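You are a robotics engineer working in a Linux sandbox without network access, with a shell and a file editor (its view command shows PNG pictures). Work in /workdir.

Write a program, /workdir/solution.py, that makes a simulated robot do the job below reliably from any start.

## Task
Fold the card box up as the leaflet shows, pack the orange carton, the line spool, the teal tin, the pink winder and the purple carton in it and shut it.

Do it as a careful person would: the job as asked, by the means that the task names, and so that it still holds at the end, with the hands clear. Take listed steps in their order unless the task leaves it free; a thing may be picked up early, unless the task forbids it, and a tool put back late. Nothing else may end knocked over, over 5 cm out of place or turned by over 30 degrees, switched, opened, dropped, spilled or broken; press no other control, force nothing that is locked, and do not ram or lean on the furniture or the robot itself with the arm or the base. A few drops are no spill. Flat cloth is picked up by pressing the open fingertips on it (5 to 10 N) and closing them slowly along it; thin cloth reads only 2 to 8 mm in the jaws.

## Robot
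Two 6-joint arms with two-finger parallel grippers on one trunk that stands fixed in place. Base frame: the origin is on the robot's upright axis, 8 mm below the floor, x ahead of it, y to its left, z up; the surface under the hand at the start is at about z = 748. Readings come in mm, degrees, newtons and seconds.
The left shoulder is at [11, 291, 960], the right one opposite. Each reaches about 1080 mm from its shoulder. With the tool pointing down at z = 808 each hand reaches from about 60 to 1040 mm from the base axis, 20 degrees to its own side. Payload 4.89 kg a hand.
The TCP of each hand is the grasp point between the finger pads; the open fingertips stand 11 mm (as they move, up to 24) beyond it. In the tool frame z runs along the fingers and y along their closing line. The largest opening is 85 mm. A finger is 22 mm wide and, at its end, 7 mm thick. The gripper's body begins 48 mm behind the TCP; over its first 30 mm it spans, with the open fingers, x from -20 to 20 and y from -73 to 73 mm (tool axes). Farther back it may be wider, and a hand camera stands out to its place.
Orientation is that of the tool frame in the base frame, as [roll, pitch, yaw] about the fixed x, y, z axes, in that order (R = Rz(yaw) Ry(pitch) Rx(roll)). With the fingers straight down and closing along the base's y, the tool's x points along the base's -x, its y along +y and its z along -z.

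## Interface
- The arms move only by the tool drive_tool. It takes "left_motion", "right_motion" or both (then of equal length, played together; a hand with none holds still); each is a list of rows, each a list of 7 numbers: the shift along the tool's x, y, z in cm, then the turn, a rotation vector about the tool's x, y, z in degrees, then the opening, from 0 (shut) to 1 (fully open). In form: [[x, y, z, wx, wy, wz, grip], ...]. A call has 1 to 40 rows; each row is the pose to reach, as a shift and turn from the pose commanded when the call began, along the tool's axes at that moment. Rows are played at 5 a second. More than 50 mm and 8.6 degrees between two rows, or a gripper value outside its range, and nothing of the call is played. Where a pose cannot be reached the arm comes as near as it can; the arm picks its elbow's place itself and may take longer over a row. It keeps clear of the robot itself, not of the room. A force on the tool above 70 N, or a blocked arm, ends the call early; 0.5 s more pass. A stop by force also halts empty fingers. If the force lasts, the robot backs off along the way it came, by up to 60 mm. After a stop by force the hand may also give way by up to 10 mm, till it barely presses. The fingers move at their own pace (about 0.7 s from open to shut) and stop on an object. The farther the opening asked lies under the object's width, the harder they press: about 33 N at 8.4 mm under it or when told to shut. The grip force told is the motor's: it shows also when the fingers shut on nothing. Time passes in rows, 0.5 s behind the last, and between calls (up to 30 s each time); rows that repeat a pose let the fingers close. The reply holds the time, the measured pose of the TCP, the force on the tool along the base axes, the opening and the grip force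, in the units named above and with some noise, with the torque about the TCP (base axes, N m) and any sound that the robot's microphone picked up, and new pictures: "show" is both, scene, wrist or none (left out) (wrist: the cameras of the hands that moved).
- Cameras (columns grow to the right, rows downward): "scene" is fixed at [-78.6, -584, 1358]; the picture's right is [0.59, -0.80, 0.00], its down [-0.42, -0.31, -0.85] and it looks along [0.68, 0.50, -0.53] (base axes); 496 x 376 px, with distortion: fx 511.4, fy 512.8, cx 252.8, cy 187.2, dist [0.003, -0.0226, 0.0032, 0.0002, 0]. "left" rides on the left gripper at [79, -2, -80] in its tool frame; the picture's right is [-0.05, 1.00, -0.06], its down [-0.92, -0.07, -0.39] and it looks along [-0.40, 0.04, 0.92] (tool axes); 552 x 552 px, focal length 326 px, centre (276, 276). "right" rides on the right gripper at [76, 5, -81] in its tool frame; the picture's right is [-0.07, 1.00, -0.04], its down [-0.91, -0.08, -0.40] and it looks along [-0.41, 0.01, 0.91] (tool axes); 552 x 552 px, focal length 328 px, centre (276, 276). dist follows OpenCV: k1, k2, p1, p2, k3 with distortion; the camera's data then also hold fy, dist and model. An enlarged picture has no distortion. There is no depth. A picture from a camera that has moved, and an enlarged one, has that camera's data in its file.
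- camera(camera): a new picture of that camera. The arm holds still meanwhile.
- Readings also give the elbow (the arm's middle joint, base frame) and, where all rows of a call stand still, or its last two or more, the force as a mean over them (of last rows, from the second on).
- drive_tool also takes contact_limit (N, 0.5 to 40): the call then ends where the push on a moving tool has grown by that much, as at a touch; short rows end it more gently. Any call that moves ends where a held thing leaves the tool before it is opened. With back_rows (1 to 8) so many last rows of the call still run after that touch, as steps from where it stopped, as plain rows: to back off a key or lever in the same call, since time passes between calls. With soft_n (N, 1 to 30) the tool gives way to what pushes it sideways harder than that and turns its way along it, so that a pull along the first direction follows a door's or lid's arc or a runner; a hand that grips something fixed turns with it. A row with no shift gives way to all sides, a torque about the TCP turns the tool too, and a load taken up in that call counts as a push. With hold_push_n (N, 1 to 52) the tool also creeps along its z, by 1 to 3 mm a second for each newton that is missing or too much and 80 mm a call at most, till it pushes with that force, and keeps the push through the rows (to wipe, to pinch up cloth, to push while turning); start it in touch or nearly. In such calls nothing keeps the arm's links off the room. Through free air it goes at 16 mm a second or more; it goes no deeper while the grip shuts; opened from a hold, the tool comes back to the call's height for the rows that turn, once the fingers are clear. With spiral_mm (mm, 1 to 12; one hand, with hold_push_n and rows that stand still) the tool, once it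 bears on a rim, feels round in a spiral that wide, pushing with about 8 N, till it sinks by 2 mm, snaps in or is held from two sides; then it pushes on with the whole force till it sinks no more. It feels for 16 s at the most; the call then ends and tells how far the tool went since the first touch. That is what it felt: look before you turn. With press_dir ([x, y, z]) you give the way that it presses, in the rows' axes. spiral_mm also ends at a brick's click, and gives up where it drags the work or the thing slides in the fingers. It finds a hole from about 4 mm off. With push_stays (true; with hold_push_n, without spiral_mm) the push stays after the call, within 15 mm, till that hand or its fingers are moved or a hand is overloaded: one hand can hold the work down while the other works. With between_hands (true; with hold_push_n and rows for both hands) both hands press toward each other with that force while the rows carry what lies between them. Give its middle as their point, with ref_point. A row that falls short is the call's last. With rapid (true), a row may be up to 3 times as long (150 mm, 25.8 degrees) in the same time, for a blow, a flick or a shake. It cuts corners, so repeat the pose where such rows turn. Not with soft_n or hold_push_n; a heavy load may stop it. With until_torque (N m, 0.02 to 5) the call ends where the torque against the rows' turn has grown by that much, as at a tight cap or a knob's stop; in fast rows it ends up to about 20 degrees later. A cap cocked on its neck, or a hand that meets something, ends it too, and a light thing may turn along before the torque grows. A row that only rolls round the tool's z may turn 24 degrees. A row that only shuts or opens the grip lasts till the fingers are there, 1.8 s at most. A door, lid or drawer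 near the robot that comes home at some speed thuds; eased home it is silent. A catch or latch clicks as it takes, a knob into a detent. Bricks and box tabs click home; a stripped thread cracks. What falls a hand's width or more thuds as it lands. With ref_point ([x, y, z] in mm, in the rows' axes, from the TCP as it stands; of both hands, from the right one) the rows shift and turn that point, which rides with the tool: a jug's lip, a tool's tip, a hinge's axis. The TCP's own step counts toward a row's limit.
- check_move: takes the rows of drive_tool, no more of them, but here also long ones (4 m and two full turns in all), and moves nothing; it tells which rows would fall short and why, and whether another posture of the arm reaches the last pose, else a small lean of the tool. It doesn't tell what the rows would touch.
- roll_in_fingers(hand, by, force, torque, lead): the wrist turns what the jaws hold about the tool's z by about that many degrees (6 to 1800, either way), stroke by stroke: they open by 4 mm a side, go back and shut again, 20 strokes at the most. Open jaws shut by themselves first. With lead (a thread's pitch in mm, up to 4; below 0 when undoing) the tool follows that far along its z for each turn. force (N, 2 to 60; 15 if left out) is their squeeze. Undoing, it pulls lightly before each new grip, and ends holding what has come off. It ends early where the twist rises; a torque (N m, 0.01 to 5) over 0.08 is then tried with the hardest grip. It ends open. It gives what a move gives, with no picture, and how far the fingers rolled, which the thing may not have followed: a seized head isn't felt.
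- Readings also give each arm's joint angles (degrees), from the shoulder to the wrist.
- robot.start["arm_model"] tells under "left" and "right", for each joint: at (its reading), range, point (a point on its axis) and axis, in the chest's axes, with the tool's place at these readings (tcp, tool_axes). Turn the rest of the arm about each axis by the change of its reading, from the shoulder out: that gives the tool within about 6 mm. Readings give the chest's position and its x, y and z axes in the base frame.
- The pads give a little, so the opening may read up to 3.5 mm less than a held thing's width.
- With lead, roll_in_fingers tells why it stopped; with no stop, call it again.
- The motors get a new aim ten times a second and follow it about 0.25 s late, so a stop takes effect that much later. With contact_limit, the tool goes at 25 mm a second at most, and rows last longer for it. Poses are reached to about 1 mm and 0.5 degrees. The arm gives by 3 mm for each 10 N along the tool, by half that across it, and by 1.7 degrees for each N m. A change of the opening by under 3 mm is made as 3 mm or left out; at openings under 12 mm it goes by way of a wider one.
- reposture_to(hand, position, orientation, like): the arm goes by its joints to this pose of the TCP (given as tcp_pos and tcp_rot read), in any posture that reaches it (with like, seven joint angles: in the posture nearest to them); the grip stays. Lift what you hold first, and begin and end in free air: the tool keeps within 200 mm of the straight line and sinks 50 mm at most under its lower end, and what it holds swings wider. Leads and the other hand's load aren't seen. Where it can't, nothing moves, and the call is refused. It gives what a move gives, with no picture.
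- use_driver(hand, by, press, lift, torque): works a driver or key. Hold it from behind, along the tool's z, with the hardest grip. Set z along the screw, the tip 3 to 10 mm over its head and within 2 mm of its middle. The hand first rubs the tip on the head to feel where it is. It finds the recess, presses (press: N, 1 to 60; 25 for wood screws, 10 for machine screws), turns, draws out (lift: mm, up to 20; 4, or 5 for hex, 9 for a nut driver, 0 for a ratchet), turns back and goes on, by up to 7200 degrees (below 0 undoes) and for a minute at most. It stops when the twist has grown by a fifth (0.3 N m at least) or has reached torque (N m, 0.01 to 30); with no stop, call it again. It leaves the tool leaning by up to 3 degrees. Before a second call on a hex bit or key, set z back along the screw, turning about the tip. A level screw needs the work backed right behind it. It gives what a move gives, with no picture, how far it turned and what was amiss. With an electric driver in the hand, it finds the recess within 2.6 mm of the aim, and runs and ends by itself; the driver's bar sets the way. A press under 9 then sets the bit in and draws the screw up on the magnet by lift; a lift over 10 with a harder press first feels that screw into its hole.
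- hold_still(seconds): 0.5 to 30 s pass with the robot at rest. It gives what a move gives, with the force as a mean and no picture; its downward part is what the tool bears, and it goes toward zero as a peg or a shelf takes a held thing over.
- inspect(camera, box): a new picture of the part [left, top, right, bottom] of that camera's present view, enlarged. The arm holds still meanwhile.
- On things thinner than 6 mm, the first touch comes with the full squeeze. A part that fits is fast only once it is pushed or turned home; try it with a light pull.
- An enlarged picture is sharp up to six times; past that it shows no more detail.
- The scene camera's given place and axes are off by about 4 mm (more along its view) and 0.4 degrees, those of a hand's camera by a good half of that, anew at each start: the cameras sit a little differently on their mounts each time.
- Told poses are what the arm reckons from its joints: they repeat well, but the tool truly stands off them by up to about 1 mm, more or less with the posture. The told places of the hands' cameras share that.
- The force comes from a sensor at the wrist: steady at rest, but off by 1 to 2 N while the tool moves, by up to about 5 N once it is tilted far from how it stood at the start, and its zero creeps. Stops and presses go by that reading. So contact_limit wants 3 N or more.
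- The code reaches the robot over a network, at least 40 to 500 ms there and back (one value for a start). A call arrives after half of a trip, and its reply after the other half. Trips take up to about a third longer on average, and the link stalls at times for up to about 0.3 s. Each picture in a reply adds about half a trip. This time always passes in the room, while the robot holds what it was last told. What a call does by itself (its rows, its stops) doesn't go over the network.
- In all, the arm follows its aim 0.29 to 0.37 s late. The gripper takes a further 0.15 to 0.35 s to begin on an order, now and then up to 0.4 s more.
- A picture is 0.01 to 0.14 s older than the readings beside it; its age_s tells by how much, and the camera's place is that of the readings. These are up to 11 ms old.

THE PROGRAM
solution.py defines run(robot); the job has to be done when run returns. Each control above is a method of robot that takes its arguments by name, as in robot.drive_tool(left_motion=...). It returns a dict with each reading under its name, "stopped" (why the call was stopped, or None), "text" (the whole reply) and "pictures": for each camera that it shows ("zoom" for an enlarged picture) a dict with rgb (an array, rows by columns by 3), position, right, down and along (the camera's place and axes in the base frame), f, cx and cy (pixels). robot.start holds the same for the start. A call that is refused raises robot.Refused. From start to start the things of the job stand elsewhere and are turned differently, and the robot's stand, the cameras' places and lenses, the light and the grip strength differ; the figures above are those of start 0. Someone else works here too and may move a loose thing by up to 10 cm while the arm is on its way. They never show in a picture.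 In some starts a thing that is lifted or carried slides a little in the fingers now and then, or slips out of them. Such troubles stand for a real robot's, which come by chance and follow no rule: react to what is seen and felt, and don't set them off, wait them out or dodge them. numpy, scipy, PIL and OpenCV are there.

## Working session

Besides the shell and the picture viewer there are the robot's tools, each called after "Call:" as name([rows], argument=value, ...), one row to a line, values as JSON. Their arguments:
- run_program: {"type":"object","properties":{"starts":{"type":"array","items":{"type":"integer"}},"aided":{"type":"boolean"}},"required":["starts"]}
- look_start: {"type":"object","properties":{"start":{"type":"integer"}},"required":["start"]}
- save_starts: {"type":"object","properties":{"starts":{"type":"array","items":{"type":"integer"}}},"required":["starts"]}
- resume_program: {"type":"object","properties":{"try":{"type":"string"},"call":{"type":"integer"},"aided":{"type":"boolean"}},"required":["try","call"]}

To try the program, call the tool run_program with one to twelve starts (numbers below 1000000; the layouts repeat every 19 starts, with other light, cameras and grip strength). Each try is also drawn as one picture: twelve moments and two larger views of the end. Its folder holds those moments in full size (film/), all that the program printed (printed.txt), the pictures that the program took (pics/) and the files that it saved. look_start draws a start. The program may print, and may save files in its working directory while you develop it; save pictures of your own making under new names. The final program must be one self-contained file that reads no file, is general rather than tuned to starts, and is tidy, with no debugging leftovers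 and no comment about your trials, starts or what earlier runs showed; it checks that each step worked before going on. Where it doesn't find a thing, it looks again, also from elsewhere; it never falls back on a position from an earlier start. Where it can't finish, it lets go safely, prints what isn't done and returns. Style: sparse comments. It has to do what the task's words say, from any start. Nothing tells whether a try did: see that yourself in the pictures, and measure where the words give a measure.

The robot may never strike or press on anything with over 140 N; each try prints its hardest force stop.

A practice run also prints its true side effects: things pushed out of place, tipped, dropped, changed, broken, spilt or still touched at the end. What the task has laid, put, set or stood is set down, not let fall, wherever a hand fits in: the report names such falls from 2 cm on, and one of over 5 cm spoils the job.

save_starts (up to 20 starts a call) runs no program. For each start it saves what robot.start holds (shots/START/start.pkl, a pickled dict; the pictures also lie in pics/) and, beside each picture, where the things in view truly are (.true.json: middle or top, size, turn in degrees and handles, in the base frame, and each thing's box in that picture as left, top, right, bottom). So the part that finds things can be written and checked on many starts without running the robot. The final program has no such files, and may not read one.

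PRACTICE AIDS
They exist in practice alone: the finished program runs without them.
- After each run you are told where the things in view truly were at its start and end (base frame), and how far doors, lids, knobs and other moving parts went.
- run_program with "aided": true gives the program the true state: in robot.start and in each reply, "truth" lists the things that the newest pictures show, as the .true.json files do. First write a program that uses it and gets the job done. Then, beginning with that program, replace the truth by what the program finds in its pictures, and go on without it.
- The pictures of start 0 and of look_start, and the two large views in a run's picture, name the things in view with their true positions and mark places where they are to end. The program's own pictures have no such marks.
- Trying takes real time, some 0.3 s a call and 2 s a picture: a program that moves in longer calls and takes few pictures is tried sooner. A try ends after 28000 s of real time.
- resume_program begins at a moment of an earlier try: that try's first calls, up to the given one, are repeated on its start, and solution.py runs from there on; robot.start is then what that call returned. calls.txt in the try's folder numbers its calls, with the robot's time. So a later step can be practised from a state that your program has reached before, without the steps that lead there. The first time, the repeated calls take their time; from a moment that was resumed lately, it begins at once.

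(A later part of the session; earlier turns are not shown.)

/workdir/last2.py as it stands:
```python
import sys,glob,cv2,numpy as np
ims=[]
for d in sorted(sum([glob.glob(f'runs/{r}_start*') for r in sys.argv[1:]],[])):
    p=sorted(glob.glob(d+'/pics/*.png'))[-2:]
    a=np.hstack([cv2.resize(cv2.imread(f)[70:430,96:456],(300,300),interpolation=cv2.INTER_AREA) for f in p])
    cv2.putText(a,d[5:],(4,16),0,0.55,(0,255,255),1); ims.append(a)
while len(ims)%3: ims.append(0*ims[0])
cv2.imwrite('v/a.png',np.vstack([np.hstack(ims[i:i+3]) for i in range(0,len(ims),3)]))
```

```bash
cd /workdir && ./mk final && awk 'length>120' solution.py | wc -l; grep -n "pickle\|open(\|truth\|import" solution.py; diff old/v68/solution.py solution.py; mkdir -p old/v71 && cp base.py see.py things.py job.py solution.py old/v71/; md5sum solution.py
```

```text
0
2:from collections import namedtuple
3:from itertools import product
5:import cv2
6:import numpy as np
7:from scipy.optimize import least_squares
8:from scipy.spatial.transform import Rotation as Rot
700,701c700,710
<         p, R, width = min(poses, key=lambda pose: max(stretch(h, pose), 790))
<         return [self.look({h: (p + R[:, :2] @ shift * (1, 1, 0), R, width)})[0] for shift in shifts]
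---
>         p, R, _ = min(poses, key=lambda pose: max(stretch(h, pose), 790))
>         return [self.look({h: self.over_table(p + R[:, :2] @ shift * (1, 1, 0), R)})[0] for shift in shifts]
> 
>     def over_table(self, p, R):
>         """The nearest pose that is clear of the leaflet. That leans back, so up here the free space is wider."""
>         free = self.centre + 1.4 * (self.spots[self.room > 30] - self.centre)
>         for finger in 65 * R[:, 1], -65 * R[:, 1]:
>             ways = (free - p - finger) * (1, 1, 0)
>             way = ways[norm(ways, axis=1).argmin()]
>             p = p + way * (norm(way) > 5)
>         return p, R, 85
1d8d8c31fae0d9bf3a2208dca7c54e7d  solution.py
```

Call:
run_program(starts=[1920,1921,1922,1923,1924,1925,1926,1927,1928,1929,1930,1931])

```text
start 1920: the program ran to its end; ended at 985 s after 334 calls; force stops 0; side effects: none; picture: runs/071_start1920/film.png
truly, at the start (base frame, mm): card box middle [563.0, -187.0, 741.0], turned 33.0 degrees; orange carton middle [700.0, -18.0, 750.0], turned -94.0 degrees; card box inside top [562.0, -185.0, 743.0], turned 33.0 degrees; line spool middle [608.0, -395.0, 749.0], turned 8.0 degrees; teal tin middle [408.0, -288.0, 751.0], turned 144.0 degrees; pink winder middle [470.0, -460.0, 750.0], turned -171.0 degrees; purple carton middle [590.0, 71.0, 750.0], turned 111.0 degrees; card box right lid wing middle [563.0, -3.0, 741.0], turned to 0.0 degrees (shut 90.0, open 0.0); card box right back ear middle [613.0, -61.0, 741.0], turned to 0.0 degrees (shut 90.0, open 0.0); card box lid flap middle [442.0, -3.0, 741.0], turned to 0.0 degrees (shut 90.0, open 0.0); card box lid middle [480.0, -60.0, 741.0], turned to -0.0 degrees (shut 90.0, open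 0.0); card box back wall middle [520.0, -121.0, 741.0], turned to -0.0 degrees (shut 90.0, open 0.0); card box right side middle [656.0, -126.0, 741.0], turned to 0.0 degrees (shut 90.0, open 0.0); card box left lid wing middle [394.0, -114.0, 741.0], turned to 0.0 degrees (shut 90.0, open 0.0); card box left front ear middle [514.0, -314.0, 741.0], turned to 0.0 degrees (shut 90.0, open 0.0); card box left back ear middle [428.0, -183.0, 741.0], turned to 0.0 degrees (shut 90.0, open 0.0)
truly, at the end (base frame, mm): card box inside top [565.0, -220.0, 743.0], turned -10.0 degrees; card box wall top middle [555.0, -277.0, 780.0], turned to 89.4 degrees (shut 90.0, open 0.0); card box front wall middle [554.0, -280.0, 761.0], turned to 89.2 degrees (shut 90.0, open 0.0); card box inner wall middle [556.0, -273.0, 761.0], turned to 89.6 degrees (shut 90.0, open 0.0); card box lid flap middle [556.0, -268.0, 762.0], turned to 84.6 degrees (shut 90.0, open 0.0); card box lid middle [566.0, -214.0, 778.0], turned to 94.7 degrees (shut 90.0, open 0.0); card box right side middle [654.0, -238.0, 761.0], turned to 92.0 degrees (shut 90.0, open 0.0); card box left side middle [475.0, -205.0, 761.0], turned to 89.8 degrees (shut 90.0, open 0.0); card box back wall middle [576.0, -162.0, 761.0], turned to 86.8 degrees (shut 90.0, open 0.0); primer tin middle [877.0, -557.0, 765.0], turned -28.0 degrees; card box leaflet middle [916.0, -268.0, 873.0], turned -106.0 degrees
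truly, parts that move: card box right lid wing turns from 90 (shut) to 0 (open) degrees: 0 at the start, 0 to 162.7 on the way, 92.8 at the end; card box right back ear turns from 90 (shut) to 0 (open) degrees: 0 at the start, -70.7 to 167.8 on the way, 89.4 at the end; card box lid flap turns from 90 (shut) to 0 (open) degrees: 0 at the start, 0 to 127.6 on the way, 84.6 at the end; card box lid turns from 90 (shut) to 0 (open) degrees: -0 at the start, -0 to 94.7 on the way, 94.7 at the end; card box back wall turns from 90 (shut) to 0 (open) degrees: -0 at the start, -1 to 91.6 on the way, 86.8 at the end; card box right side turns from 90 (shut) to 0 (open) degrees: 0 at the start, 0 to 157.9 on the way, 92 at the end; card box left lid wing turns from 90 (shut) to 0 (open) degrees: 0 at the start, 0 to 164 on the way, 93.3 at the end; card box left front ear turns from 90 (shut) to 0 (open) degrees: 0 at the start, -69.7 to 169.3 on the way, 89.5 at the end
The box is folded, packed and shut.

start 1921: the program ran to its end; ended at 972 s after 307 calls; force stops 0; side effects: none; picture: runs/071_start1921/film.png
truly, at the start (base frame, mm): card box middle [559.0, 77.0, 745.0], turned -70.0 degrees; orange carton middle [646.0, 365.0, 754.0], turned -136.0 degrees; card box inside top [560.0, 77.0, 747.0], turned -70.0 degrees; line spool middle [520.0, 253.0, 753.0], turned -148.0 degrees; teal tin middle [509.0, -148.0, 755.0], turned -113.0 degrees; pink winder middle [464.0, -233.0, 753.0], turned 131.0 degrees; purple carton middle [622.0, -258.0, 754.0], turned 36.0 degrees; card box left lid wing middle [669.0, 223.0, 745.0], turned to 0.0 degrees (shut 90.0, open 0.0); card box left back ear middle [594.0, 207.0, 745.0], turned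 to 0.0 degrees (shut 90.0, open 0.0); card box left side middle [521.0, 181.0, 745.0], turned to 0.0 degrees (shut 90.0, open 0.0); card box lid middle [701.0, 128.0, 745.0], turned to -0.0 degrees (shut 90.0, open 0.0); card box lid flap middle [765.0, 151.0, 745.0], turned to 0.0 degrees (shut 90.0, open 0.0); card box right side middle [596.0, -28.0, 745.0], turned to 0.0 degrees (shut 90.0, open 0.0); card box back wall middle [632.0, 103.0, 745.0], turned to -0.0 degrees (shut 90.0, open 0.0); card box right front ear middle [521.0, -54.0, 745.0], turned to 0.0 degrees (shut 90.0, open 0.0); card box right back ear middle [669.0, -1.0, 745.0], turned to 0.0 degrees (shut 90.0, open 0.0)
truly, at the end (base frame, mm): card box inside top [605.0, 13.0, 747.0], turned -11.0 degrees; card box wall top middle [595.0, -44.0, 783.0], turned to 87.6 degrees (shut 90.0, open 0.0); card box front wall middle [594.0, -47.0, 764.0], turned to 89.2 degrees (shut 90.0, open 0.0); card box inner wall middle [595.0, -40.0, 765.0], turned to 91.3 degrees (shut 90.0, open 0.0); card box lid flap middle [596.0, -36.0, 767.0], turned to 85.2 degrees (shut 90.0, open 0.0); card box lid middle [606.0, 18.0, 783.0], turned to 94.0 degrees (shut 90.0, open 0.0); card box right lid wing middle [690.0, 0.0, 769.0], turned to 94.2 degrees (shut 90.0, open 0.0); card box right side middle [694.0, -6.0, 764.0], turned to 92.0 degrees (shut 90.0, open 0.0); card box left lid wing middle [521.0, 31.0, 769.0], turned to 92.9 degrees (shut 90.0, open 0.0); card box left side middle [515.0, 28.0, 764.0], turned to 89.6 degrees (shut 90.0, open 0.0); card box back wall middle [616.0, 70.0, 764.0], turned to 86.7 degrees (shut 90.0, open 0.0); primer tin middle [974.0, -255.0, 769.0], turned -98.0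 degrees
truly, parts that move: card box left lid wing turns from 90 (shut) to 0 (open) degrees: 0 at the start, 0 to 161.9 on the way, 92.9 at the end; card box left back ear turns from 90 (shut) to 0 (open) degrees: 0 at the start, -71.1 to 167 on the way, 89.2 at the end; card box left side turns from 90 (shut) to 0 (open) degrees: 0 at the start, 0 to 158.1 on the way, 89.6 at the end; card box lid turns from 90 (shut) to 0 (open) degrees: -0 at the start, -0 to 94 on the way, 94 at the end; card box lid flap turns from 90 (shut) to 0 (open) degrees: 0 at the start, 0 to 126.9 on the way, 85.2 at the end; card box right side turns from 90 (shut) to 0 (open) degrees: 0 at the start, 0 to 158 on the way, 92 at the end; card box back wall turns from 90 (shut) to 0 (open) degrees: -0 at the start, -0.1 to 91.2 on the way, 86.7 at the end; card box right front ear turns from 90 (shut) to 0 (open) degrees: 0 at the start, -71 to 170.7 on the way, 89.5 at the end
The box is folded, packed and shut.

start 1922: the program ran to its end; ended at 979 s after 316 calls; force stops 0; side effects: none; picture: runs/071_start1922/film.png
truly, at the start (base frame, mm): card box middle [577.0, -115.0, 742.0], turned -3.0 degrees; orange carton middle [764.0, 285.0, 752.0], turned 30.0 degrees; card box inside top [577.0, -113.0, 744.0], turned -3.0 degrees; line spool middle [430.0, 151.0, 750.0], turned 115.0 degrees; teal tin middle [782.0, -93.0, 751.0], turned 167.0 degrees; pink winder middle [626.0, -314.0, 750.0], turned -75.0 degrees; purple carton middle [769.0, -201.0, 751.0], turned -73.0 degrees; card box lid flap middle [587.0, 105.0, 742.0], turned to 0.0 degrees (shut 90.0, open 0.0); card box left lid wing middle [483.0, 43.0, 742.0], turned to 0.0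 degrees (shut 90.0, open 0.0); card box lid middle [584.0, 36.0, 742.0], turned to -0.0 degrees (shut 90.0, open 0.0); card box inner wall middle [571.0, -237.0, 742.0], turned to 0.0 degrees (shut 90.0, open 0.0); card box right lid wing middle [685.0, 34.0, 742.0], turned to 0.0 degrees (shut 90.0, open 0.0); card box back wall middle [581.0, -37.0, 742.0], turned to -0.0 degrees (shut 90.0, open 0.0); card box left back ear middle [470.0, -32.0, 742.0], turned to 0.0 degrees (shut 90.0, open 0.0); card box right front ear middle [684.0, -199.0, 742.0], turned to 0.0 degrees (shut 90.0, open 0.0); card box wall top middle [572.0, -215.0, 742.0], turned to -0.0 degrees (shut 90.0, open 0.0)
truly, at the end (base frame, mm): card box inside top [609.0, -131.0, 744.0], turned -10.0 degrees; card box wall top middle [598.0, -188.0, 781.0], turned to 88.0 degrees (shut 90.0, open 0.0); card box front wall middle [598.0, -191.0, 762.0], turned to 89.2 degrees (shut 90.0, open 0.0); card box inner wall middle [599.0, -184.0, 762.0], turned to 90.9 degrees (shut 90.0, open 0.0); card box lid flap middle [600.0, -180.0, 763.0], turned to 84.6 degrees (shut 90.0, open 0.0); card box lid middle [610.0, -126.0, 779.0], turned to 94.7 degrees (shut 90.0, open 0.0); card box right side middle [698.0, -149.0, 762.0], turned to 92.0 degrees (shut 90.0, open 0.0); card box left lid wing middle [524.0, -112.0, 765.0], turned to 91.4 degrees (shut 90.0, open 0.0); card box left side middle [519.0, -116.0, 762.0], turned to 90.0 degrees (shut 90.0, open 0.0); card box back wall middle [619.0, -73.0, 762.0], turned to 86.8 degrees (shut 90.0, open 0.0)
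truly, parts that move: card box lid flap turns from 90 (shut) to 0 (open) degrees: 0 at the start, 0 to 126.9 on the way, 84.6 at the end; card box left lid wing turns from 90 (shut) to 0 (open) degrees: 0 at the start, 0 to 159.9 on the way, 91.4 at the end; card box lid turns from 90 (shut) to 0 (open) degrees: -0 at the start, -0 to 94.7 on the way, 94.7 at the end; card box inner wall turns from 90 (shut) to 0 (open) degrees: 0 at the start, 0 to 105.8 on the way, 90.9 at the end; card box right lid wing turns from 90 (shut) to 0 (open) degrees: 0 at the start, 0 to 162.9 on the way, 93.3 at the end; card box back wall turns from 90 (shut) to 0 (open) degrees: -0 at the start, -0.5 to 91.5 on the way, 86.8 at the end; card box left back ear turns from 90 (shut) to 0 (open) degrees: 0 at the start, -60.7 to 169.9 on the way, 89.3 at the end; card box right front ear turns from 90 (shut) to 0 (open) degrees: 0 at the start, -71.8 to 166.8 on the way, 89.5 at the end
The box is folded, packed and shut.

start 1923: the program ran to its end; ended at 998 s after 344 calls; force stops 0; side effects: none; picture: runs/071_start1923/film.png
truly, at the start (base frame, mm): card box middle [663.0, -20.0, 748.0], turned -116.0 degrees; orange carton middle [604.0, 192.0, 757.0], turned 63.0 degrees; card box inside top [665.0, -20.0, 749.0], turned -116.0 degrees; line spool middle [732.0, -255.0, 755.0], turned -48.0 degrees; teal tin middle [531.0, -221.0, 756.0], turned -140.0 degrees; pink winder middle [621.0, -259.0, 757.0], turned 174.0 degrees; purple carton middle [792.0, 198.0, 756.0], turned 42.0 degrees; card box left front ear middle [640.0, 114.0, 748.0], turned to 0.0 degrees (shut 90.0, open 0.0); card box left side middle [712.0, 80.0, 748.0], turned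 to 0.0 degrees (shut 90.0, open 0.0); card box inner wall middle [553.0, 34.0, 748.0], turned to 0.0 degrees (shut 90.0, open 0.0); card box wall top middle [573.0, 24.0, 748.0], turned to -0.0 degrees (shut 90.0, open 0.0); card box front wall middle [593.0, 15.0, 748.0], turned to -0.0 degrees (shut 90.0, open 0.0); card box right lid wing middle [758.0, -177.0, 748.0], turned to 0.0 degrees (shut 90.0, open 0.0); card box right back ear middle [685.0, -153.0, 748.0], turned to 0.0 degrees (shut 90.0, open 0.0); card box left back ear middle [781.0, 46.0, 748.0], turned to 0.0 degrees (shut 90.0, open 0.0); card box right side middle [615.0, -119.0, 748.0], turned to 0.0 degrees (shut 90.0, open 0.0)
truly, at the end (base frame, mm): card box middle [677.0, -115.0, 748.0], turned -10.0 degrees; card box inside top [677.0, -113.0, 749.0], turned -10.0 degrees; card box wall top middle [667.0, -170.0, 786.0], turned to 87.6 degrees (shut 90.0, open 0.0); card box front wall middle [666.0, -173.0, 767.0], turned to 89.2 degrees (shut 90.0, open 0.0); card box inner wall middle [668.0, -166.0, 768.0], turned to 91.3 degrees (shut 90.0, open 0.0); card box lid flap middle [668.0, -162.0, 768.0], turned to 84.6 degrees (shut 90.0, open 0.0); card box lid middle [678.0, -108.0, 784.0], turned to 94.7 degrees (shut 90.0, open 0.0); card box right side middle [766.0, -131.0, 767.0], turned to 92.0 degrees (shut 90.0, open 0.0); card box left lid wing middle [593.0, -94.0, 771.0], turned to 93.1 degrees (shut 90.0, open 0.0); card box left side middle [587.0, -98.0, 767.0], turned to 89.6 degrees (shut 90.0, open 0.0); card box back wall middle [688.0, -55.0, 767.0], turned to 86.8 degrees (shut 90.0, open 0.0); primer tin middle [1041.0, -365.0, 771.0], turned -106.0 degrees
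truly, parts that move: card box left front ear turns from 90 (shut) to 0 (open) degrees: 0 at the start, -70.7 to 168.2 on the way, 89.5 at the end; card box left side turns from 90 (shut) to 0 (open) degrees: 0 at the start, 0 to 157.9 on the way, 89.6 at the end; card box inner wall turns from 90 (shut) to 0 (open) degrees: 0 at the start, 0 to 104.9 on the way, 91.3 at the end; card box wall top turns from 90 (shut) to 0 (open) degrees: -0 at the start, -0 to 97.4 on the way, 87.6 at the end; card box front wall turns from 90 (shut) to 0 (open) degrees: -0 at the start, -0 to 91.5 on the way, 89.2 at the end; card box right lid wing turns from 90 (shut) to 0 (open) degrees: 0 at the start, 0 to 164.2 on the way, 94 at the end; card box right back ear turns from 90 (shut) to 0 (open) degrees: 0 at the start, -70.3 to 169.1 on the way, 89.4 at the end; card box left back ear turns from 90 (shut) to 0 (open) degrees: 0 at the start, -70.6 to 169 on the way, 89.2 at the end
The box is folded, packed and shut.

start 1924: the program ran to its end; ended at 884 s after 317 calls; force stops 0; side effects: none; picture: runs/071_start1924/film.png
truly, at the start (base frame, mm): card box middle [687.0, -49.0, 732.0], turned -75.0 degrees; orange carton middle [507.0, -216.0, 741.0], turned -52.0 degrees; card box inside top [689.0, -49.0, 733.0], turned -75.0 degrees; line spool middle [610.0, -377.0, 740.0], turned 57.0 degrees; teal tin middle [593.0, -284.0, 740.0], turned 132.0 degrees; pink winder middle [693.0, 177.0, 739.0], turned -156.0 degrees; purple carton middle [900.0, 110.0, 740.0], turned -117.0 degrees; card box left front ear middle [582.0, 37.0, 732.0], turned to 0.0 degrees (shut 90.0, open 0.0); card box left side middle [658.0, 58.0, 732.0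], turned to 0.0 degrees (shut 90.0, open 0.0); card box left back ear middle [733.0, 78.0, 732.0], turned to 0.0 degrees (shut 90.0, open 0.0); card box right front ear middle [640.0, -176.0, 732.0], turned to 0.0 degrees (shut 90.0, open 0.0); card box wall top middle [590.0, -75.0, 732.0], turned to -0.0 degrees (shut 90.0, open 0.0); card box front wall middle [612.0, -70.0, 732.0], turned to -0.0 degrees (shut 90.0, open 0.0); card box inner wall middle [569.0, -81.0, 732.0], turned to 0.0 degrees (shut 90.0, open 0.0); card box right side middle [717.0, -156.0, 732.0], turned to 0.0 degrees (shut 90.0, open 0.0); card box left lid wing middle [809.0, 89.0, 732.0], turned to 0.0 degrees (shut 90.0, open 0.0)
truly, at the end (base frame, mm): card box wall top middle [688.0, -171.0, 770.0], turned to 87.1 degrees (shut 90.0, open 0.0); card box front wall middle [688.0, -174.0, 751.0], turned to 89.2 degrees (shut 90.0, open 0.0); card box inner wall middle [689.0, -167.0, 751.0], turned to 91.8 degrees (shut 90.0, open 0.0); card box lid flap middle [690.0, -163.0, 754.0], turned to 85.5 degrees (shut 90.0, open 0.0); card box lid middle [699.0, -108.0, 769.0], turned to 93.7 degrees (shut 90.0, open 0.0); card box right side middle [787.0, -131.0, 751.0], turned to 92.0 degrees (shut 90.0, open 0.0); card box left side middle [607.0, -100.0, 751.0], turned to 89.8 degrees (shut 90.0, open 0.0); card box back wall middle [708.0, -56.0, 751.0], turned to 86.7 degrees (shut 90.0, open 0.0); primer tin middle [1021.0, -465.0, 758.0], turned -73.0 degrees; card box leaflet middle [1063.0, -155.0, 863.0], turned -114.0 degrees
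truly, parts that move: card box left front ear turns from 90 (shut) to 0 (open) degrees: 0 at the start, -69 to 167.5 on the way, 89.5 at the end; card box left side turns from 90 (shut) to 0 (open) degrees: 0 at the start, 0 to 157.4 on the way, 89.8 at the end; card box left back ear turns from 90 (shut) to 0 (open) degrees: 0 at the start, -69 to 167.9 on the way, 89.2 at the end; card box right front ear turns from 90 (shut) to 0 (open) degrees: 0 at the start, -71.6 to 168.8 on the way, 89.5 at the end; card box wall top turns from 90 (shut) to 0 (open) degrees: -0 at the start, -0 to 97.4 on the way, 87.1 at the end; card box front wall turns from 90 (shut) to 0 (open) degrees: -0 at the start, -0 to 91.3 on the way, 89.2 at the end; card box inner wall turns from 90 (shut) to 0 (open) degrees: 0 at the start, 0 to 105 on the way, 91.8 at the end; card box right side turns from 90 (shut) to 0 (open) degrees: 0 at the start, 0 to 158.3 on the way, 92 at the end
The box is folded, packed and shut.

start 1925: the program ran to its end; ended at 840 s after 297 calls; force stops 0; side effects: none; picture: runs/071_start1925/film.png
truly, at the start (base frame, mm): card box middle [381.0, 2.0, 746.0], turned -87.0 degrees; orange carton middle [667.0, -98.0, 756.0], turned 48.0 degrees; card box inside top [383.0, 2.0, 748.0], turned -87.0 degrees; line spool middle [554.0, 270.0, 754.0], turned 32.0 degrees; teal tin middle [629.0, -186.0, 755.0], turned -124.0 degrees; pink winder middle [387.0, -260.0, 755.0], turned -25.0 degrees; purple carton middle [322.0, -229.0, 756.0], turned -61.0 degrees; card box left lid wing middle [529.0, 111.0, 746.0], turned to 0.0 degrees (shut 90.0, open 0.0); card box left back ear middle [452.0, 117.0, 746.0], turned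 to 0.0 degrees (shut 90.0, open 0.0); card box lid middle [532.0, 10.0, 746.0], turned to -0.0 degrees (shut 90.0, open 0.0); card box lid flap middle [601.0, 14.0, 746.0], turned to 0.0 degrees (shut 90.0, open 0.0); card box back wall middle [459.0, 6.0, 746.0], turned to -0.0 degrees (shut 90.0, open 0.0); card box left side middle [375.0, 113.0, 746.0], turned to 0.0 degrees (shut 90.0, open 0.0); card box right lid wing middle [540.0, -90.0, 746.0], turned to 0.0 degrees (shut 90.0, open 0.0); card box right back ear middle [464.0, -104.0, 746.0], turned to 0.0 degrees (shut 90.0, open 0.0); card box left front ear middle [296.0, 108.0, 746.0], turned to 0.0 degrees (shut 90.0, open 0.0)
truly, at the end (base frame, mm): card box middle [461.0, -74.0, 746.0], turned -10.0 degrees; card box wall top middle [451.0, -129.0, 785.0], turned to 89.1 degrees (shut 90.0, open 0.0); card box front wall middle [450.0, -132.0, 766.0], turned to 89.2 degrees (shut 90.0, open 0.0); card box inner wall middle [452.0, -125.0, 766.0], turned to 89.9 degrees (shut 90.0, open 0.0); card box lid flap middle [452.0, -121.0, 769.0], turned to 85.5 degrees (shut 90.0, open 0.0); card box lid middle [462.0, -67.0, 784.0], turned to 93.7 degrees (shut 90.0, open 0.0); card box right side middle [550.0, -89.0, 766.0], turned to 92.0 degrees (shut 90.0, open 0.0); card box left lid wing middle [376.0, -54.0, 770.0], turned to 92.1 degrees (shut 90.0, open 0.0); card box left side middle [371.0, -58.0, 766.0], turned to 90.3 degrees (shut 90.0, open 0.0); card box back wall middle [471.0, -14.0, 766.0], turned to 86.7 degrees (shut 90.0, open 0.0)
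truly, parts that move: card box left lid wing turns from 90 (shut) to 0 (open) degrees: 0 at the start, 0 to 161.8 on the way, 92.1 at the end; card box left back ear turns from 90 (shut) to 0 (open) degrees: 0 at the start, -73 to 168 on the way, 89.3 at the end; card box lid turns from 90 (shut) to 0 (open) degrees: -0 at the start, -0 to 93.7 on the way, 93.7 at the end; card box lid flap turns from 90 (shut) to 0 (open) degrees: 0 at the start, 0 to 127.1 on the way, 85.5 at the end; card box back wall turns from 90 (shut) to 0 (open) degrees: -0 at the start, -0.1 to 91.5 on the way, 86.7 at the end; card box left side turns from 90 (shut) to 0 (open) degrees: 0 at the start, 0 to 158.7 on the way, 90.3 at the end; card box right lid wing turns from 90 (shut) to 0 (open) degrees: 0 at the start, 0 to 162.9 on the way, 92.7 at the end; card box right back ear turns from 90 (shut) to 0 (open) degrees: 0 at the start, -72.3 to 169.8 on the way, 89.4 at the end
The box is folded, packed and shut.

start 1926: the program ran to its end; ended at 1192 s after 404 calls; force stops 0; side effects: none; picture: runs/071_start1926/film.png
truly, at the start (base frame, mm): card box middle [790.0, 29.0, 738.0], turned -63.0 degrees; orange carton middle [685.0, -253.0, 746.0], turned -99.0 degrees; card box inside top [792.0, 29.0, 739.0], turned -63.0 degrees; line spool middle [748.0, -161.0, 745.0], turned -39.0 degrees; teal tin middle [717.0, 291.0, 746.0], turned -31.0 degrees; pink winder middle [854.0, 272.0, 746.0], turned -115.0 degrees; purple carton middle [850.0, -132.0, 747.0], turned 174.0 degrees; card box left back ear middle [810.0, 162.0, 738.0], turned to 0.0 degrees (shut 90.0, open 0.0); card box left side middle [740.0, 127.0, 738.0], turned to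 0.0 degrees (shut 90.0, open 0.0); card box left front ear middle [670.0, 91.0, 738.0], turned to 0.0 degrees (shut 90.0, open 0.0); card box left lid wing middle [882.0, 188.0, 738.0], turned to 0.0 degrees (shut 90.0, open 0.0); card box inner wall middle [681.0, -27.0, 738.0], turned to 0.0 degrees (shut 90.0, open 0.0); card box wall top middle [701.0, -17.0, 738.0], turned to -0.0 degrees (shut 90.0, open 0.0); card box right front ear middle [769.0, -106.0, 738.0], turned to 0.0 degrees (shut 90.0, open 0.0); card box back wall middle [860.0, 64.0, 738.0], turned to -0.0 degrees (shut 90.0, open 0.0); card box front wall middle [720.0, -7.0, 738.0], turned to -0.0 degrees (shut 90.0, open 0.0)
truly, at the end (base frame, mm): card box middle [660.0, 95.0, 738.0], turned -90.0 degrees; orange carton middle [685.0, 58.0, 749.0], turned -89.0 degrees; card box inside top [662.0, 95.0, 739.0], turned -90.0 degrees; line spool middle [647.0, 151.0, 748.0], turned -56.0 degrees; teal tin middle [649.0, 106.0, 749.0], turned -2.0 degrees; pink winder middle [644.0, 45.0, 749.0], turned -180.0 degrees; purple carton middle [690.0, 126.0, 760.0], turned 90.0 degrees; card box left lid wing middle [789.0, 182.0, 803.0], turned to 92.9 degrees (shut 90.0, open 0.0); card box lid middle [795.0, 95.0, 791.0], turned to -0.1 degrees (shut 90.0, open 0.0); card box lid flap middle [837.0, 96.0, 836.0], turned to 65.2 degrees (shut 90.0, open 0.0); card box left back ear middle [714.0, 165.0, 757.0], turned to 94.0 degrees (shut 90.0, open 0.0); card box wall top middle [604.0, 94.0, 776.0], turned to 87.1 degrees (shut 90.0, open 0.0); card box left side middle [660.0, 186.0, 757.0], turned to 89.6 degrees (shut 90.0, open 0.0); card box back wall middle [735.0, 95.0, 749.0],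 turned to 34.9 degrees (shut 90.0, open 0.0); card box inner wall middle [608.0, 94.0, 758.0], turned to 91.8 degrees (shut 90.0, open 0.0); card box left front ear middle [604.0, 163.0, 757.0], turned to 89.5 degrees (shut 90.0, open 0.0)
truly, parts that move: card box left back ear turns from 90 (shut) to 0 (open) degrees: 0 at the start, -65.5 to 169.3 on the way, 94 at the end; card box left side turns from 90 (shut) to 0 (open) degrees: 0 at the start, 0 to 156.4 on the way, 89.6 at the end; card box left front ear turns from 90 (shut) to 0 (open) degrees: 0 at the start, -65.5 to 169.3 on the way, 89.5 at the end; card box left lid wing turns from 90 (shut) to 0 (open) degrees: 0 at the start, 0 to 162.5 on the way, 92.9 at the end; card box inner wall turns from 90 (shut) to 0 (open) degrees: 0 at the start, 0 to 105.2 on the way, 91.8 at the end; card box wall top turns from 90 (shut) to 0 (open) degrees: -0 at the start, -0 to 97.2 on the way, 87.1 at the end; card box right front ear turns from 90 (shut) to 0 (open) degrees: 0 at the start, -70.2 to 168 on the way, 89.5 at the end; card box back wall turns from 90 (shut) to 0 (open) degrees: -0 at the start, -0.2 to 84.9 on the way, 34.9 at the end
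Setback: stopped in row 9 (right hand): the held thing left the tool; the commanded pose is now the measured one.
Setback: the fingers met something.
Setback: the fingers met something.
Setback: the fingers met something.
Setback: the fingers met something.
Setback: the fingers met something.
Setback: the fingers met something.
Stopped: the fingers met something. Not done: pack the purple carton, shut the lid.

start 1927: the program ran to its end; ended at 872 s after 317 calls; force stops 0; side effects: none; picture: runs/071_start1927/film.png
truly, at the start (base frame, mm): card box middle [622.0, 53.0, 751.0], turned -74.0 degrees; orange carton middle [733.0, 290.0, 760.0], turned -93.0 degrees; card box inside top [624.0, 53.0, 753.0], turned -74.0 degrees; line spool middle [655.0, 252.0, 758.0], turned 112.0 degrees; teal tin middle [659.0, -215.0, 760.0], turned -138.0 degrees; pink winder middle [789.0, -164.0, 759.0], turned -94.0 degrees; purple carton middle [795.0, -263.0, 760.0], turned -27.0 degrees; card box left side middle [592.0, 159.0, 751.0], turned to 0.0 degrees (shut 90.0, open 0.0); card box left front ear middle [516.0, 137.0, 751.0], turned to 0.0 degrees (shut 90.0, open 0.0); card box right front ear middle [577.0, -75.0, 751.0], turned to 0.0 degrees (shut 90.0, open 0.0); card box left back ear middle [666.0, 180.0, 751.0], turned to 0.0 degrees (shut 90.0, open 0.0); card box right side middle [653.0, -54.0, 751.0], turned to 0.0 degrees (shut 90.0, open 0.0); card box left lid wing middle [742.0, 192.0, 751.0], turned to 0.0 degrees (shut 90.0, open 0.0); card box front wall middle [547.0, 31.0, 751.0], turned to -0.0 degrees (shut 90.0, open 0.0); card box back wall middle [698.0, 74.0, 751.0], turned to -0.0 degrees (shut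 90.0, open 0.0); card box wall top middle [526.0, 25.0, 751.0], turned to -0.0 degrees (shut 90.0, open 0.0)
truly, at the end (base frame, mm): card box middle [647.0, -12.0, 751.0], turned -10.0 degrees; card box wall top middle [637.0, -68.0, 789.0], turned to 87.9 degrees (shut 90.0, open 0.0); card box front wall middle [636.0, -71.0, 770.0], turned to 89.2 degrees (shut 90.0, open 0.0); card box inner wall middle [637.0, -64.0, 771.0], turned to 91.0 degrees (shut 90.0, open 0.0); card box lid flap middle [638.0, -59.0, 774.0], turned to 85.5 degrees (shut 90.0, open 0.0); card box lid middle [648.0, -5.0, 789.0], turned to 93.7 degrees (shut 90.0, open 0.0); card box right side middle [736.0, -29.0, 770.0], turned to 92.0 degrees (shut 90.0, open 0.0); card box left side middle [557.0, 4.0, 770.0], turned to 89.7 degrees (shut 90.0, open 0.0); card box back wall middle [657.0, 47.0, 770.0], turned to 86.7 degrees (shut 90.0, open 0.0)
truly, parts that move: card box left side turns from 90 (shut) to 0 (open) degrees: 0 at the start, 0 to 157.5 on the way, 89.7 at the end; card box left front ear turns from 90 (shut) to 0 (open) degrees: 0 at the start, -69.2 to 170.2 on the way, 89.5 at the end; card box right front ear turns from 90 (shut) to 0 (open) degrees: 0 at the start, -70.2 to 166.8 on the way, 89.5 at the end; card box left back ear turns from 90 (shut) to 0 (open) degrees: 0 at the start, -69.2 to 168.2 on the way, 89.2 at the end; card box right side turns from 90 (shut) to 0 (open) degrees: 0 at the start, 0 to 157.8 on the way, 92 at the end; card box left lid wing turns from 90 (shut) to 0 (open) degrees: 0 at the start, 0 to 162.9 on the way, 92.1 at the end; card box front wall turns from 90 (shut) to 0 (open) degrees: -0 at the start, -0 to 91.7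 on the way, 89.2 at the end; card box back wall turns from 90 (shut) to 0 (open) degrees: -0 at the start, -0.1 to 91.2 on the way, 86.7 at the end
The box is folded, packed and shut.

start 1928: the program ran to its end; ended at 942 s after 339 calls; force stops 0; side effects: none; picture: runs/071_start1928/film.png
truly, at the start (base frame, mm): card box middle [641.0, 112.0, 741.0], turned -79.0 degrees; orange carton middle [782.0, -135.0, 750.0], turned -21.0 degrees; card box inside top [643.0, 112.0, 743.0], turned -79.0 degrees; line spool middle [507.0, -118.0, 748.0], turned 89.0 degrees; teal tin middle [810.0, 322.0, 749.0], turned 115.0 degrees; pink winder middle [705.0, 383.0, 749.0], turned -22.0 degrees; purple carton middle [577.0, -259.0, 750.0], turned 164.0 degrees; card box left side middle [621.0, 220.0, 741.0], turned to 0.0 degrees (shut 90.0, open 0.0); card box left front ear middle [543.0, 205.0, 741.0], turned to 0.0 degrees (shut 90.0, open 0.0); card box left back ear middle [697.0, 235.0, 741.0], turned to 0.0 degrees (shut 90.0, open 0.0); card box front wall middle [565.0, 97.0, 741.0], turned to -0.0 degrees (shut 90.0, open 0.0); card box wall top middle [543.0, 93.0, 741.0], turned to -0.0 degrees (shut 90.0, open 0.0); card box inner wall middle [521.0, 89.0, 741.0], turned to 0.0 degrees (shut 90.0, open 0.0); card box back wall middle [718.0, 126.0, 741.0], turned to -0.0 degrees (shut 90.0, open 0.0); card box left lid wing middle [774.0, 240.0, 741.0], turned to 0.0 degrees (shut 90.0, open 0.0); card box lid middle [790.0, 140.0, 741.0], turned to -0.0 degrees (shut 90.0, open 0.0)
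truly, at the end (base frame, mm): card box middle [661.0, 36.0, 741.0], turned -10.0 degrees; card box wall top middle [652.0, -19.0, 780.0], turned to 86.4 degrees (shut 90.0, open 0.0); card box front wall middle [651.0, -23.0, 761.0], turned to 89.2 degrees (shut 90.0, open 0.0); card box inner wall middle [652.0, -16.0, 761.0], turned to 92.5 degrees (shut 90.0, open 0.0); card box lid flap middle [653.0, -11.0, 763.0], turned to 85.2 degrees (shut 90.0, open 0.0); card box lid middle [663.0, 43.0, 779.0], turned to 94.0 degrees (shut 90.0, open 0.0); card box right side middle [751.0, 20.0, 761.0], turned to 92.0 degrees (shut 90.0, open 0.0); card box left lid wing middle [577.0, 56.0, 765.0], turned to 91.4 degrees (shut 90.0, open 0.0); card box left side middle [571.0, 52.0, 761.0], turned to 89.7 degrees (shut 90.0, open 0.0); card box back wall middle [672.0, 95.0, 761.0], turned to 86.7 degrees (shut 90.0, open 0.0)
truly, parts that move: card box left side turns from 90 (shut) to 0 (open) degrees: 0 at the start, 0 to 157.5 on the way, 89.7 at the end; card box left front ear turns from 90 (shut) to 0 (open) degrees: 0 at the start, -69.3 to 169.1 on the way, 89.5 at the end; card box left back ear turns from 90 (shut) to 0 (open) degrees: 0 at the start, -69.3 to 169.5 on the way, 89.2 at the end; card box front wall turns from 90 (shut) to 0 (open) degrees: -0 at the start, -0.1 to 91.8 on the way, 89.2 at the end; card box wall top turns from 90 (shut) to 0 (open) degrees: -0 at the start, -0 to 97 on the way, 86.4 at the end; card box inner wall turns from 90 (shut) to 0 (open) degrees: 0 at the start, 0 to 106.3 on the way, 92.5 at the end; card box back wall turns from 90 (shut) to 0 (open) degrees: -0 at the start, -0.1 to 91.1 on the way, 86.7 at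 the end; card box left lid wing turns from 90 (shut) to 0 (open) degrees: 0 at the start, 0 to 161.1 on the way, 91.4 at the end
Setback: nothing is in the fingers.
The box is folded, packed and shut.

start 1929: the program ran to its end; ended at 930 s after 330 calls; force stops 0; side effects: none; picture: runs/071_start1929/film.png
truly, at the start (base frame, mm): card box middle [675.0, 30.0, 743.0], turned -151.0 degrees; orange carton middle [786.0, 167.0, 752.0], turned 104.0 degrees; card box inside top [676.0, 29.0, 745.0], turned -151.0 degrees; line spool middle [755.0, -281.0, 751.0], turned -111.0 degrees; teal tin middle [626.0, -282.0, 752.0], turned -177.0 degrees; pink winder middle [880.0, -314.0, 751.0], turned -137.0 degrees; purple carton middle [558.0, 210.0, 751.0], turned 170.0 degrees; card box inner wall middle [615.0, 137.0, 743.0], turned to 0.0 degrees (shut 90.0, open 0.0); card box wall top middle [626.0, 118.0, 743.0], turned to -0.0 degrees (shut 90.0, open 0.0); card box front wall middle [637.0, 98.0, 743.0], turned to -0.0 degrees (shut 90.0, open 0.0); card box left front ear middle [733.0, 153.0, 743.0], turned to 0.0 degrees (shut 90.0, open 0.0); card box right lid wing middle [662.0, -153.0, 743.0], turned to 0.0 degrees (shut 90.0, open 0.0); card box right front ear middle [540.0, 45.0, 743.0], turned to 0.0 degrees (shut 90.0, open 0.0); card box left side middle [772.0, 84.0, 743.0], turned to 0.0 degrees (shut 90.0, open 0.0); card box right back ear middle [617.0, -91.0, 743.0], turned to 0.0 degrees (shut 90.0, open 0.0); card box right side middle [579.0, -24.0, 743.0], turned to 0.0 degrees (shut 90.0, open 0.0)
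truly, at the end (base frame, mm): card box inside top [657.0, -139.0, 745.0], turned -10.0 degrees; card box wall top middle [646.0, -196.0, 782.0], turned to 87.7 degrees (shut 90.0, open 0.0); card box front wall middle [646.0, -199.0, 763.0], turned to 89.2 degrees (shut 90.0, open 0.0); card box inner wall middle [647.0, -192.0, 763.0], turned to 91.2 degrees (shut 90.0, open 0.0); card box lid flap middle [648.0, -187.0, 765.0], turned to 85.1 degrees (shut 90.0, open 0.0); card box lid middle [658.0, -134.0, 780.0], turned to 94.2 degrees (shut 90.0, open 0.0); card box right side middle [746.0, -157.0, 763.0], turned to 92.0 degrees (shut 90.0, open 0.0); card box left lid wing middle [572.0, -120.0, 767.0], turned to 92.3 degrees (shut 90.0, open 0.0); card box left side middle [566.0, -124.0, 763.0], turned to 89.7 degrees (shut 90.0, open 0.0); card box back wall middle [667.0, -81.0, 763.0], turned to 86.7 degrees (shut 90.0, open 0.0); card box leaflet middle [978.0, 45.0, 875.0], turned -86.0 degrees
truly, parts that move: card box inner wall turns from 90 (shut) to 0 (open) degrees: 0 at the start, 0 to 106 on the way, 91.2 at the end; card box wall top turns from 90 (shut) to 0 (open) degrees: -0 at the start, -0 to 96.8 on the way, 87.7 at the end; card box front wall turns from 90 (shut) to 0 (open) degrees: -0 at the start, -0 to 91.8 on the way, 89.2 at the end; card box left front ear turns from 90 (shut) to 0 (open) degrees: 0 at the start, -69.8 to 170.1 on the way, 89.5 at the end; card box right lid wing turns from 90 (shut) to 0 (open) degrees: 0 at the start, 0 to 165.7 on the way, 94.2 at the end; card box right front ear turns from 90 (shut) to 0 (open) degrees: 0 at the start, -67 to 167.8 on the way, 89.5 at the end; card box left side turns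 from 90 (shut) to 0 (open) degrees: 0 at the start, 0 to 157.7 on the way, 89.7 at the end; card box right back ear turns from 90 (shut) to 0 (open) degrees: 0 at the start, -67 to 169 on the way, 89.4 at the end
The box is folded, packed and shut.

start 1930: the program ran to its end; ended at 1007 s after 375 calls; force stops 1, the hardest at 70 N; side effects: none; picture: runs/071_start1930/film.png
truly, at the start (base frame, mm): card box middle [584.0, -9.0, 738.0], turned 88.0 degrees; orange carton middle [690.0, 179.0, 746.0], turned 104.0 degrees; card box inside top [582.0, -9.0, 739.0], turned 88.0 degrees; line spool middle [523.0, -291.0, 746.0], turned 137.0 degrees; teal tin middle [416.0, 201.0, 747.0], turned 23.0 degrees; pink winder middle [650.0, -247.0, 745.0], turned 22.0 degrees; purple carton middle [463.0, -358.0, 746.0], turned 159.0 degrees; card box right back ear middle [510.0, 104.0, 738.0], turned to 0.0 degrees (shut 90.0, open 0.0); card box right side middle [588.0, 101.0, 738.0], turned to 0.0 degrees (shut 90.0, open 0.0); card box right lid wing middle [434.0, 97.0, 738.0], turned to 0.0 degrees (shut 90.0, open 0.0); card box right front ear middle [667.0, 98.0, 738.0], turned to 0.0 degrees (shut 90.0, open 0.0); card box back wall middle [506.0, -7.0, 738.0], turned to -0.0 degrees (shut 90.0, open 0.0); card box lid middle [433.0, -4.0, 738.0], turned to -0.0 degrees (shut 90.0, open 0.0); card box front wall middle [662.0, -12.0, 738.0], turned to -0.0 degrees (shut 90.0, open 0.0); card box wall top middle [684.0, -13.0, 738.0], turned to -0.0 degrees (shut 90.0, open 0.0); card box inner wall middle [706.0, -13.0, 738.0], turned to 0.0 degrees (shut 90.0, open 0.0)
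truly, at the end (base frame, mm): card box middle [562.0, -86.0, 738.0], turned -10.0 degrees; card box wall top middle [552.0, -141.0, 776.0], turned to 88.7 degrees (shut 90.0, open 0.0); card box front wall middle [552.0, -144.0, 757.0], turned to 89.2 degrees (shut 90.0, open 0.0); card box inner wall middle [553.0, -137.0, 757.0], turned to 90.3 degrees (shut 90.0, open 0.0); card box lid flap middle [554.0, -133.0, 760.0], turned to 85.4 degrees (shut 90.0, open 0.0); card box lid middle [564.0, -79.0, 775.0], turned to 93.8 degrees (shut 90.0, open 0.0); card box right side middle [652.0, -102.0, 757.0], turned to 91.9 degrees (shut 90.0, open 0.0); card box left side middle [472.0, -70.0, 757.0], turned to 90.3 degrees (shut 90.0, open 0.0); card box back wall middle [573.0, -27.0, 757.0], turned to 86.7 degrees (shut 90.0, open 0.0); card box leaflet middle [894.0, 58.0, 869.0], turned -87.0 degrees
truly, parts that move: card box right back ear turns from 90 (shut) to 0 (open) degrees: 0 at the start, -71.1 to 169.7 on the way, 89.4 at the end; card box right side turns from 90 (shut) to 0 (open) degrees: 0 at the start, 0 to 158.1 on the way, 91.9 at the end; card box right lid wing turns from 90 (shut) to 0 (open) degrees: 0 at the start, 0 to 164.3 on the way, 93.6 at the end; card box right front ear turns from 90 (shut) to 0 (open) degrees: 0 at the start, -71.1 to 169 on the way, 89.5 at the end; card box back wall turns from 90 (shut) to 0 (open) degrees: -0 at the start, -0.1 to 91.3 on the way, 86.7 at the end; card box lid turns from 90 (shut) to 0 (open) degrees: -0 at the start, -0 to 93.8 on the way, 93.8 at the end; card box front wall turns from 90 (shut) to 0 (open) degrees: -0 at the start, -0.1 to 91.8 on the way, 89.2 at the end; card box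 wall top turns from 90 (shut) to 0 (open) degrees: -0 at the start, -0 to 97.2 on the way, 88.7 at the end
Setback: stopped in row 12 (right hand): the force on the tool passed its limit at 70 N (the readings are from after the stop); the commanded pose is now the measured one.
Setback: stopped in row 4 (left hand): the held thing left the tool; the commanded pose is now the measured one.
The box is folded, packed and shut.

start 1931: the program ran to its end; ended at 960 s after 319 calls; force stops 0; side effects: none; picture: runs/071_start1931/film.png
truly, at the start (base frame, mm): card box middle [646.0, -14.0, 737.0], turned -104.0 degrees; orange carton middle [595.0, -209.0, 745.0], turned 6.0 degrees; card box inside top [648.0, -14.0, 738.0], turned -104.0 degrees; line spool middle [775.0, -284.0, 745.0], turned 166.0 degrees; teal tin middle [714.0, -270.0, 745.0], turned -18.0 degrees; pink winder middle [609.0, 208.0, 745.0], turned 97.0 degrees; purple carton middle [737.0, 234.0, 745.0], turned -102.0 degrees; card box left front ear middle [596.0, 112.0, 737.0], turned to 0.0 degrees (shut 90.0, open 0.0); card box inner wall middle [527.0, 16.0, 737.0], turned to 0.0 degrees (shut 90.0, open 0.0); card box wall top middle [549.0, 10.0, 737.0], turned to -0.0 degrees (shut 90.0, open 0.0); card box left side middle [673.0, 94.0, 737.0], turned to 0.0 degrees (shut 90.0, open 0.0); card box front wall middle [570.0, 5.0, 737.0], turned to -0.0 degrees (shut 90.0, open 0.0); card box left back ear middle [748.0, 75.0, 737.0], turned to 0.0 degrees (shut 90.0, open 0.0); card box right front ear middle [543.0, -102.0, 737.0], turned to 0.0 degrees (shut 90.0, open 0.0); card box right back ear middle [695.0, -139.0, 737.0], turned to 0.0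 degrees (shut 90.0, open 0.0); card box back wall middle [722.0, -33.0, 737.0], turned to -0.0 degrees (shut 90.0, open 0.0)
truly, at the end (base frame, mm): card box middle [668.0, -105.0, 737.0], turned -10.0 degrees; card box inside top [669.0, -103.0, 738.0], turned -10.0 degrees; card box wall top middle [658.0, -160.0, 775.0], turned to 87.9 degrees (shut 90.0, open 0.0); card box front wall middle [658.0, -163.0, 756.0], turned to 89.2 degrees (shut 90.0, open 0.0); card box inner wall middle [659.0, -156.0, 756.0], turned to 91.0 degrees (shut 90.0, open 0.0); card box lid flap middle [660.0, -152.0, 759.0], turned to 85.3 degrees (shut 90.0, open 0.0); card box lid middle [670.0, -98.0, 774.0], turned to 93.9 degrees (shut 90.0, open 0.0); card box right lid wing middle [754.0, -115.0, 760.0], turned to 93.3 degrees (shut 90.0, open 0.0); card box right side middle [758.0, -121.0, 756.0], turned to 92.0 degrees (shut 90.0, open 0.0); card box left lid wing middle [584.0, -85.0, 760.0], turned to 92.1 degrees (shut 90.0, open 0.0); card box left side middle [578.0, -88.0, 756.0], turned to 90.0 degrees (shut 90.0, open 0.0); card box back wall middle [679.0, -45.0, 756.0], turned to 86.7 degrees (shut 90.0, open 0.0); primer tin middle [1014.0, -382.0, 763.0], turned -110.0 degrees; card box leaflet middle [995.0, -5.0, 868.0], turned -90.0 degrees
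truly, parts that move: card box left front ear turns from 90 (shut) to 0 (open) degrees: 0 at the start, -71 to 170.2 on the way, 89.5 at the end; card box inner wall turns from 90 (shut) to 0 (open) degrees: 0 at the start, 0 to 104.9 on the way, 91 at the end; card box wall top turns from 90 (shut) to 0 (open) degrees: -0 at the start, -0 to 97.2 on the way, 87.9 at the end; card box left side turns from 90 (shut) to 0 (open) degrees: 0 at the start, 0 to 158 on the way, 90 at the end; card box front wall turns from 90 (shut) to 0 (open) degrees: -0 at the start, -0 to 91.6 on the way, 89.2 at the end; card box left back ear turns from 90 (shut) to 0 (open) degrees: 0 at the start, -71 to 169.5 on the way, 89.2 at the end; card box right front ear turns from 90 (shut) to 0 (open) degrees: 0 at the start, -69.8 to 167.8 on the way, 89.5 at the end; card box right back ear turns from 90 (shut) to 0 (open) degrees: 0 at the start, -69.7 to 167.3 on the way, 89.4 at the end
The box is folded, packed and shut.
```

```bash
cd /workdir && python3 last2.py 071; cp v/a.png v/b.png; ls runs/071_start1926/pics/*.png | sed 's/.*\///' | tr '\n' ' '; echo; ls runs/071_start1930/pics/*.png | sed 's/.*\///' | tr '\n' ' '
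```

```text
000_left.png 000_right.png 000_scene.png 001_left.png 001_right.png 002_left.png 002_right.png 004_left.png 004_right.png 005_left.png 005_right.png 007_left.png 007_right.png 020_right.png 022_right.png 035_right.png 049_right.png 050_right.png 051_right.png 053_right.png 054_right.png 067_right.png 080_left.png 094_right.png 112_left.png 120_left.png 138_right.png 159_right.png 178_left.png 186_left.png 203_right.png 224_right.png 229_right.png 236_right.png 255_right.png 275_right.png 293_right.png 294_right.png 305_right.png 313_right.png 314_right.png 319_right.png 324_right.png 325_left.png 325_right.png 328_right.png 329_right.png 334_right.png 339_right.png 341_left.png 347_left.png 352_left.png 357_left.png 358_left.png 364_left.png 369_left.png 371_right.png 376_right.png 381_right.png 384_left.png 385_left.png 385_right.png 386_left.png 386_right.png 388_left.png 389_left.png 390_left.png 391_left.png 396_left.png 397_left.png 398_left.png 398_right.png 399_left.png 399_right.png 402_left.png 403_left.png 404_left.png 405_left.png 410_left.png 411_left.png 412_left.png 412_right.png 413_left.png 413_right.png 415_left.png 416_left.png 417_left.png 418_left.png 424_left.png 425_left.png 426_left.png 426_right.png 427_left.png 427_right.png 429_left.png 430_left.png 431_left.png 432_left.png 438_left.png 439_left.png 440_left.png 440_right.png 442_left.png 443_left.png 444_left.png 445_left.png 450_left.png 451_left.png 452_left.png 452_right.png 453_left.png 453_right.png 455_left.png 456_left.png 457_left.png 458_left.png 
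000_left.png 000_right.png 000_scene.png 001_left.png 001_right.png 002_left.png 002_right.png 004_left.png 004_right.png 005_left.png 005_right.png 007_left.png 007_right.png 019_right.png 022_left.png 035_left.png 050_right.png 071_right.png 089_left.png 111_left.png 114_right.png 126_right.png 128_right.png 129_right.png 130_right.png 131_right.png 143_right.png 164_right.png 172_right.png 190_right.png 211_right.png 216_right.png 224_right.png 247_right.png 266_right.png 285_right.png 303_right.png 304_right.png 315_right.png 323_right.png 325_left.png 330_left.png 335_left.png 337_right.png 344_right.png 349_right.png 351_left.png 352_left.png 353_left.png 354_left.png 355_left.png 356_left.png 363_left.png 368_left.png 373_left.png 375_right.png 382_right.png 387_right.png 388_right.png 394_right.png 400_right.png 408_left.png 430_left.png 
```

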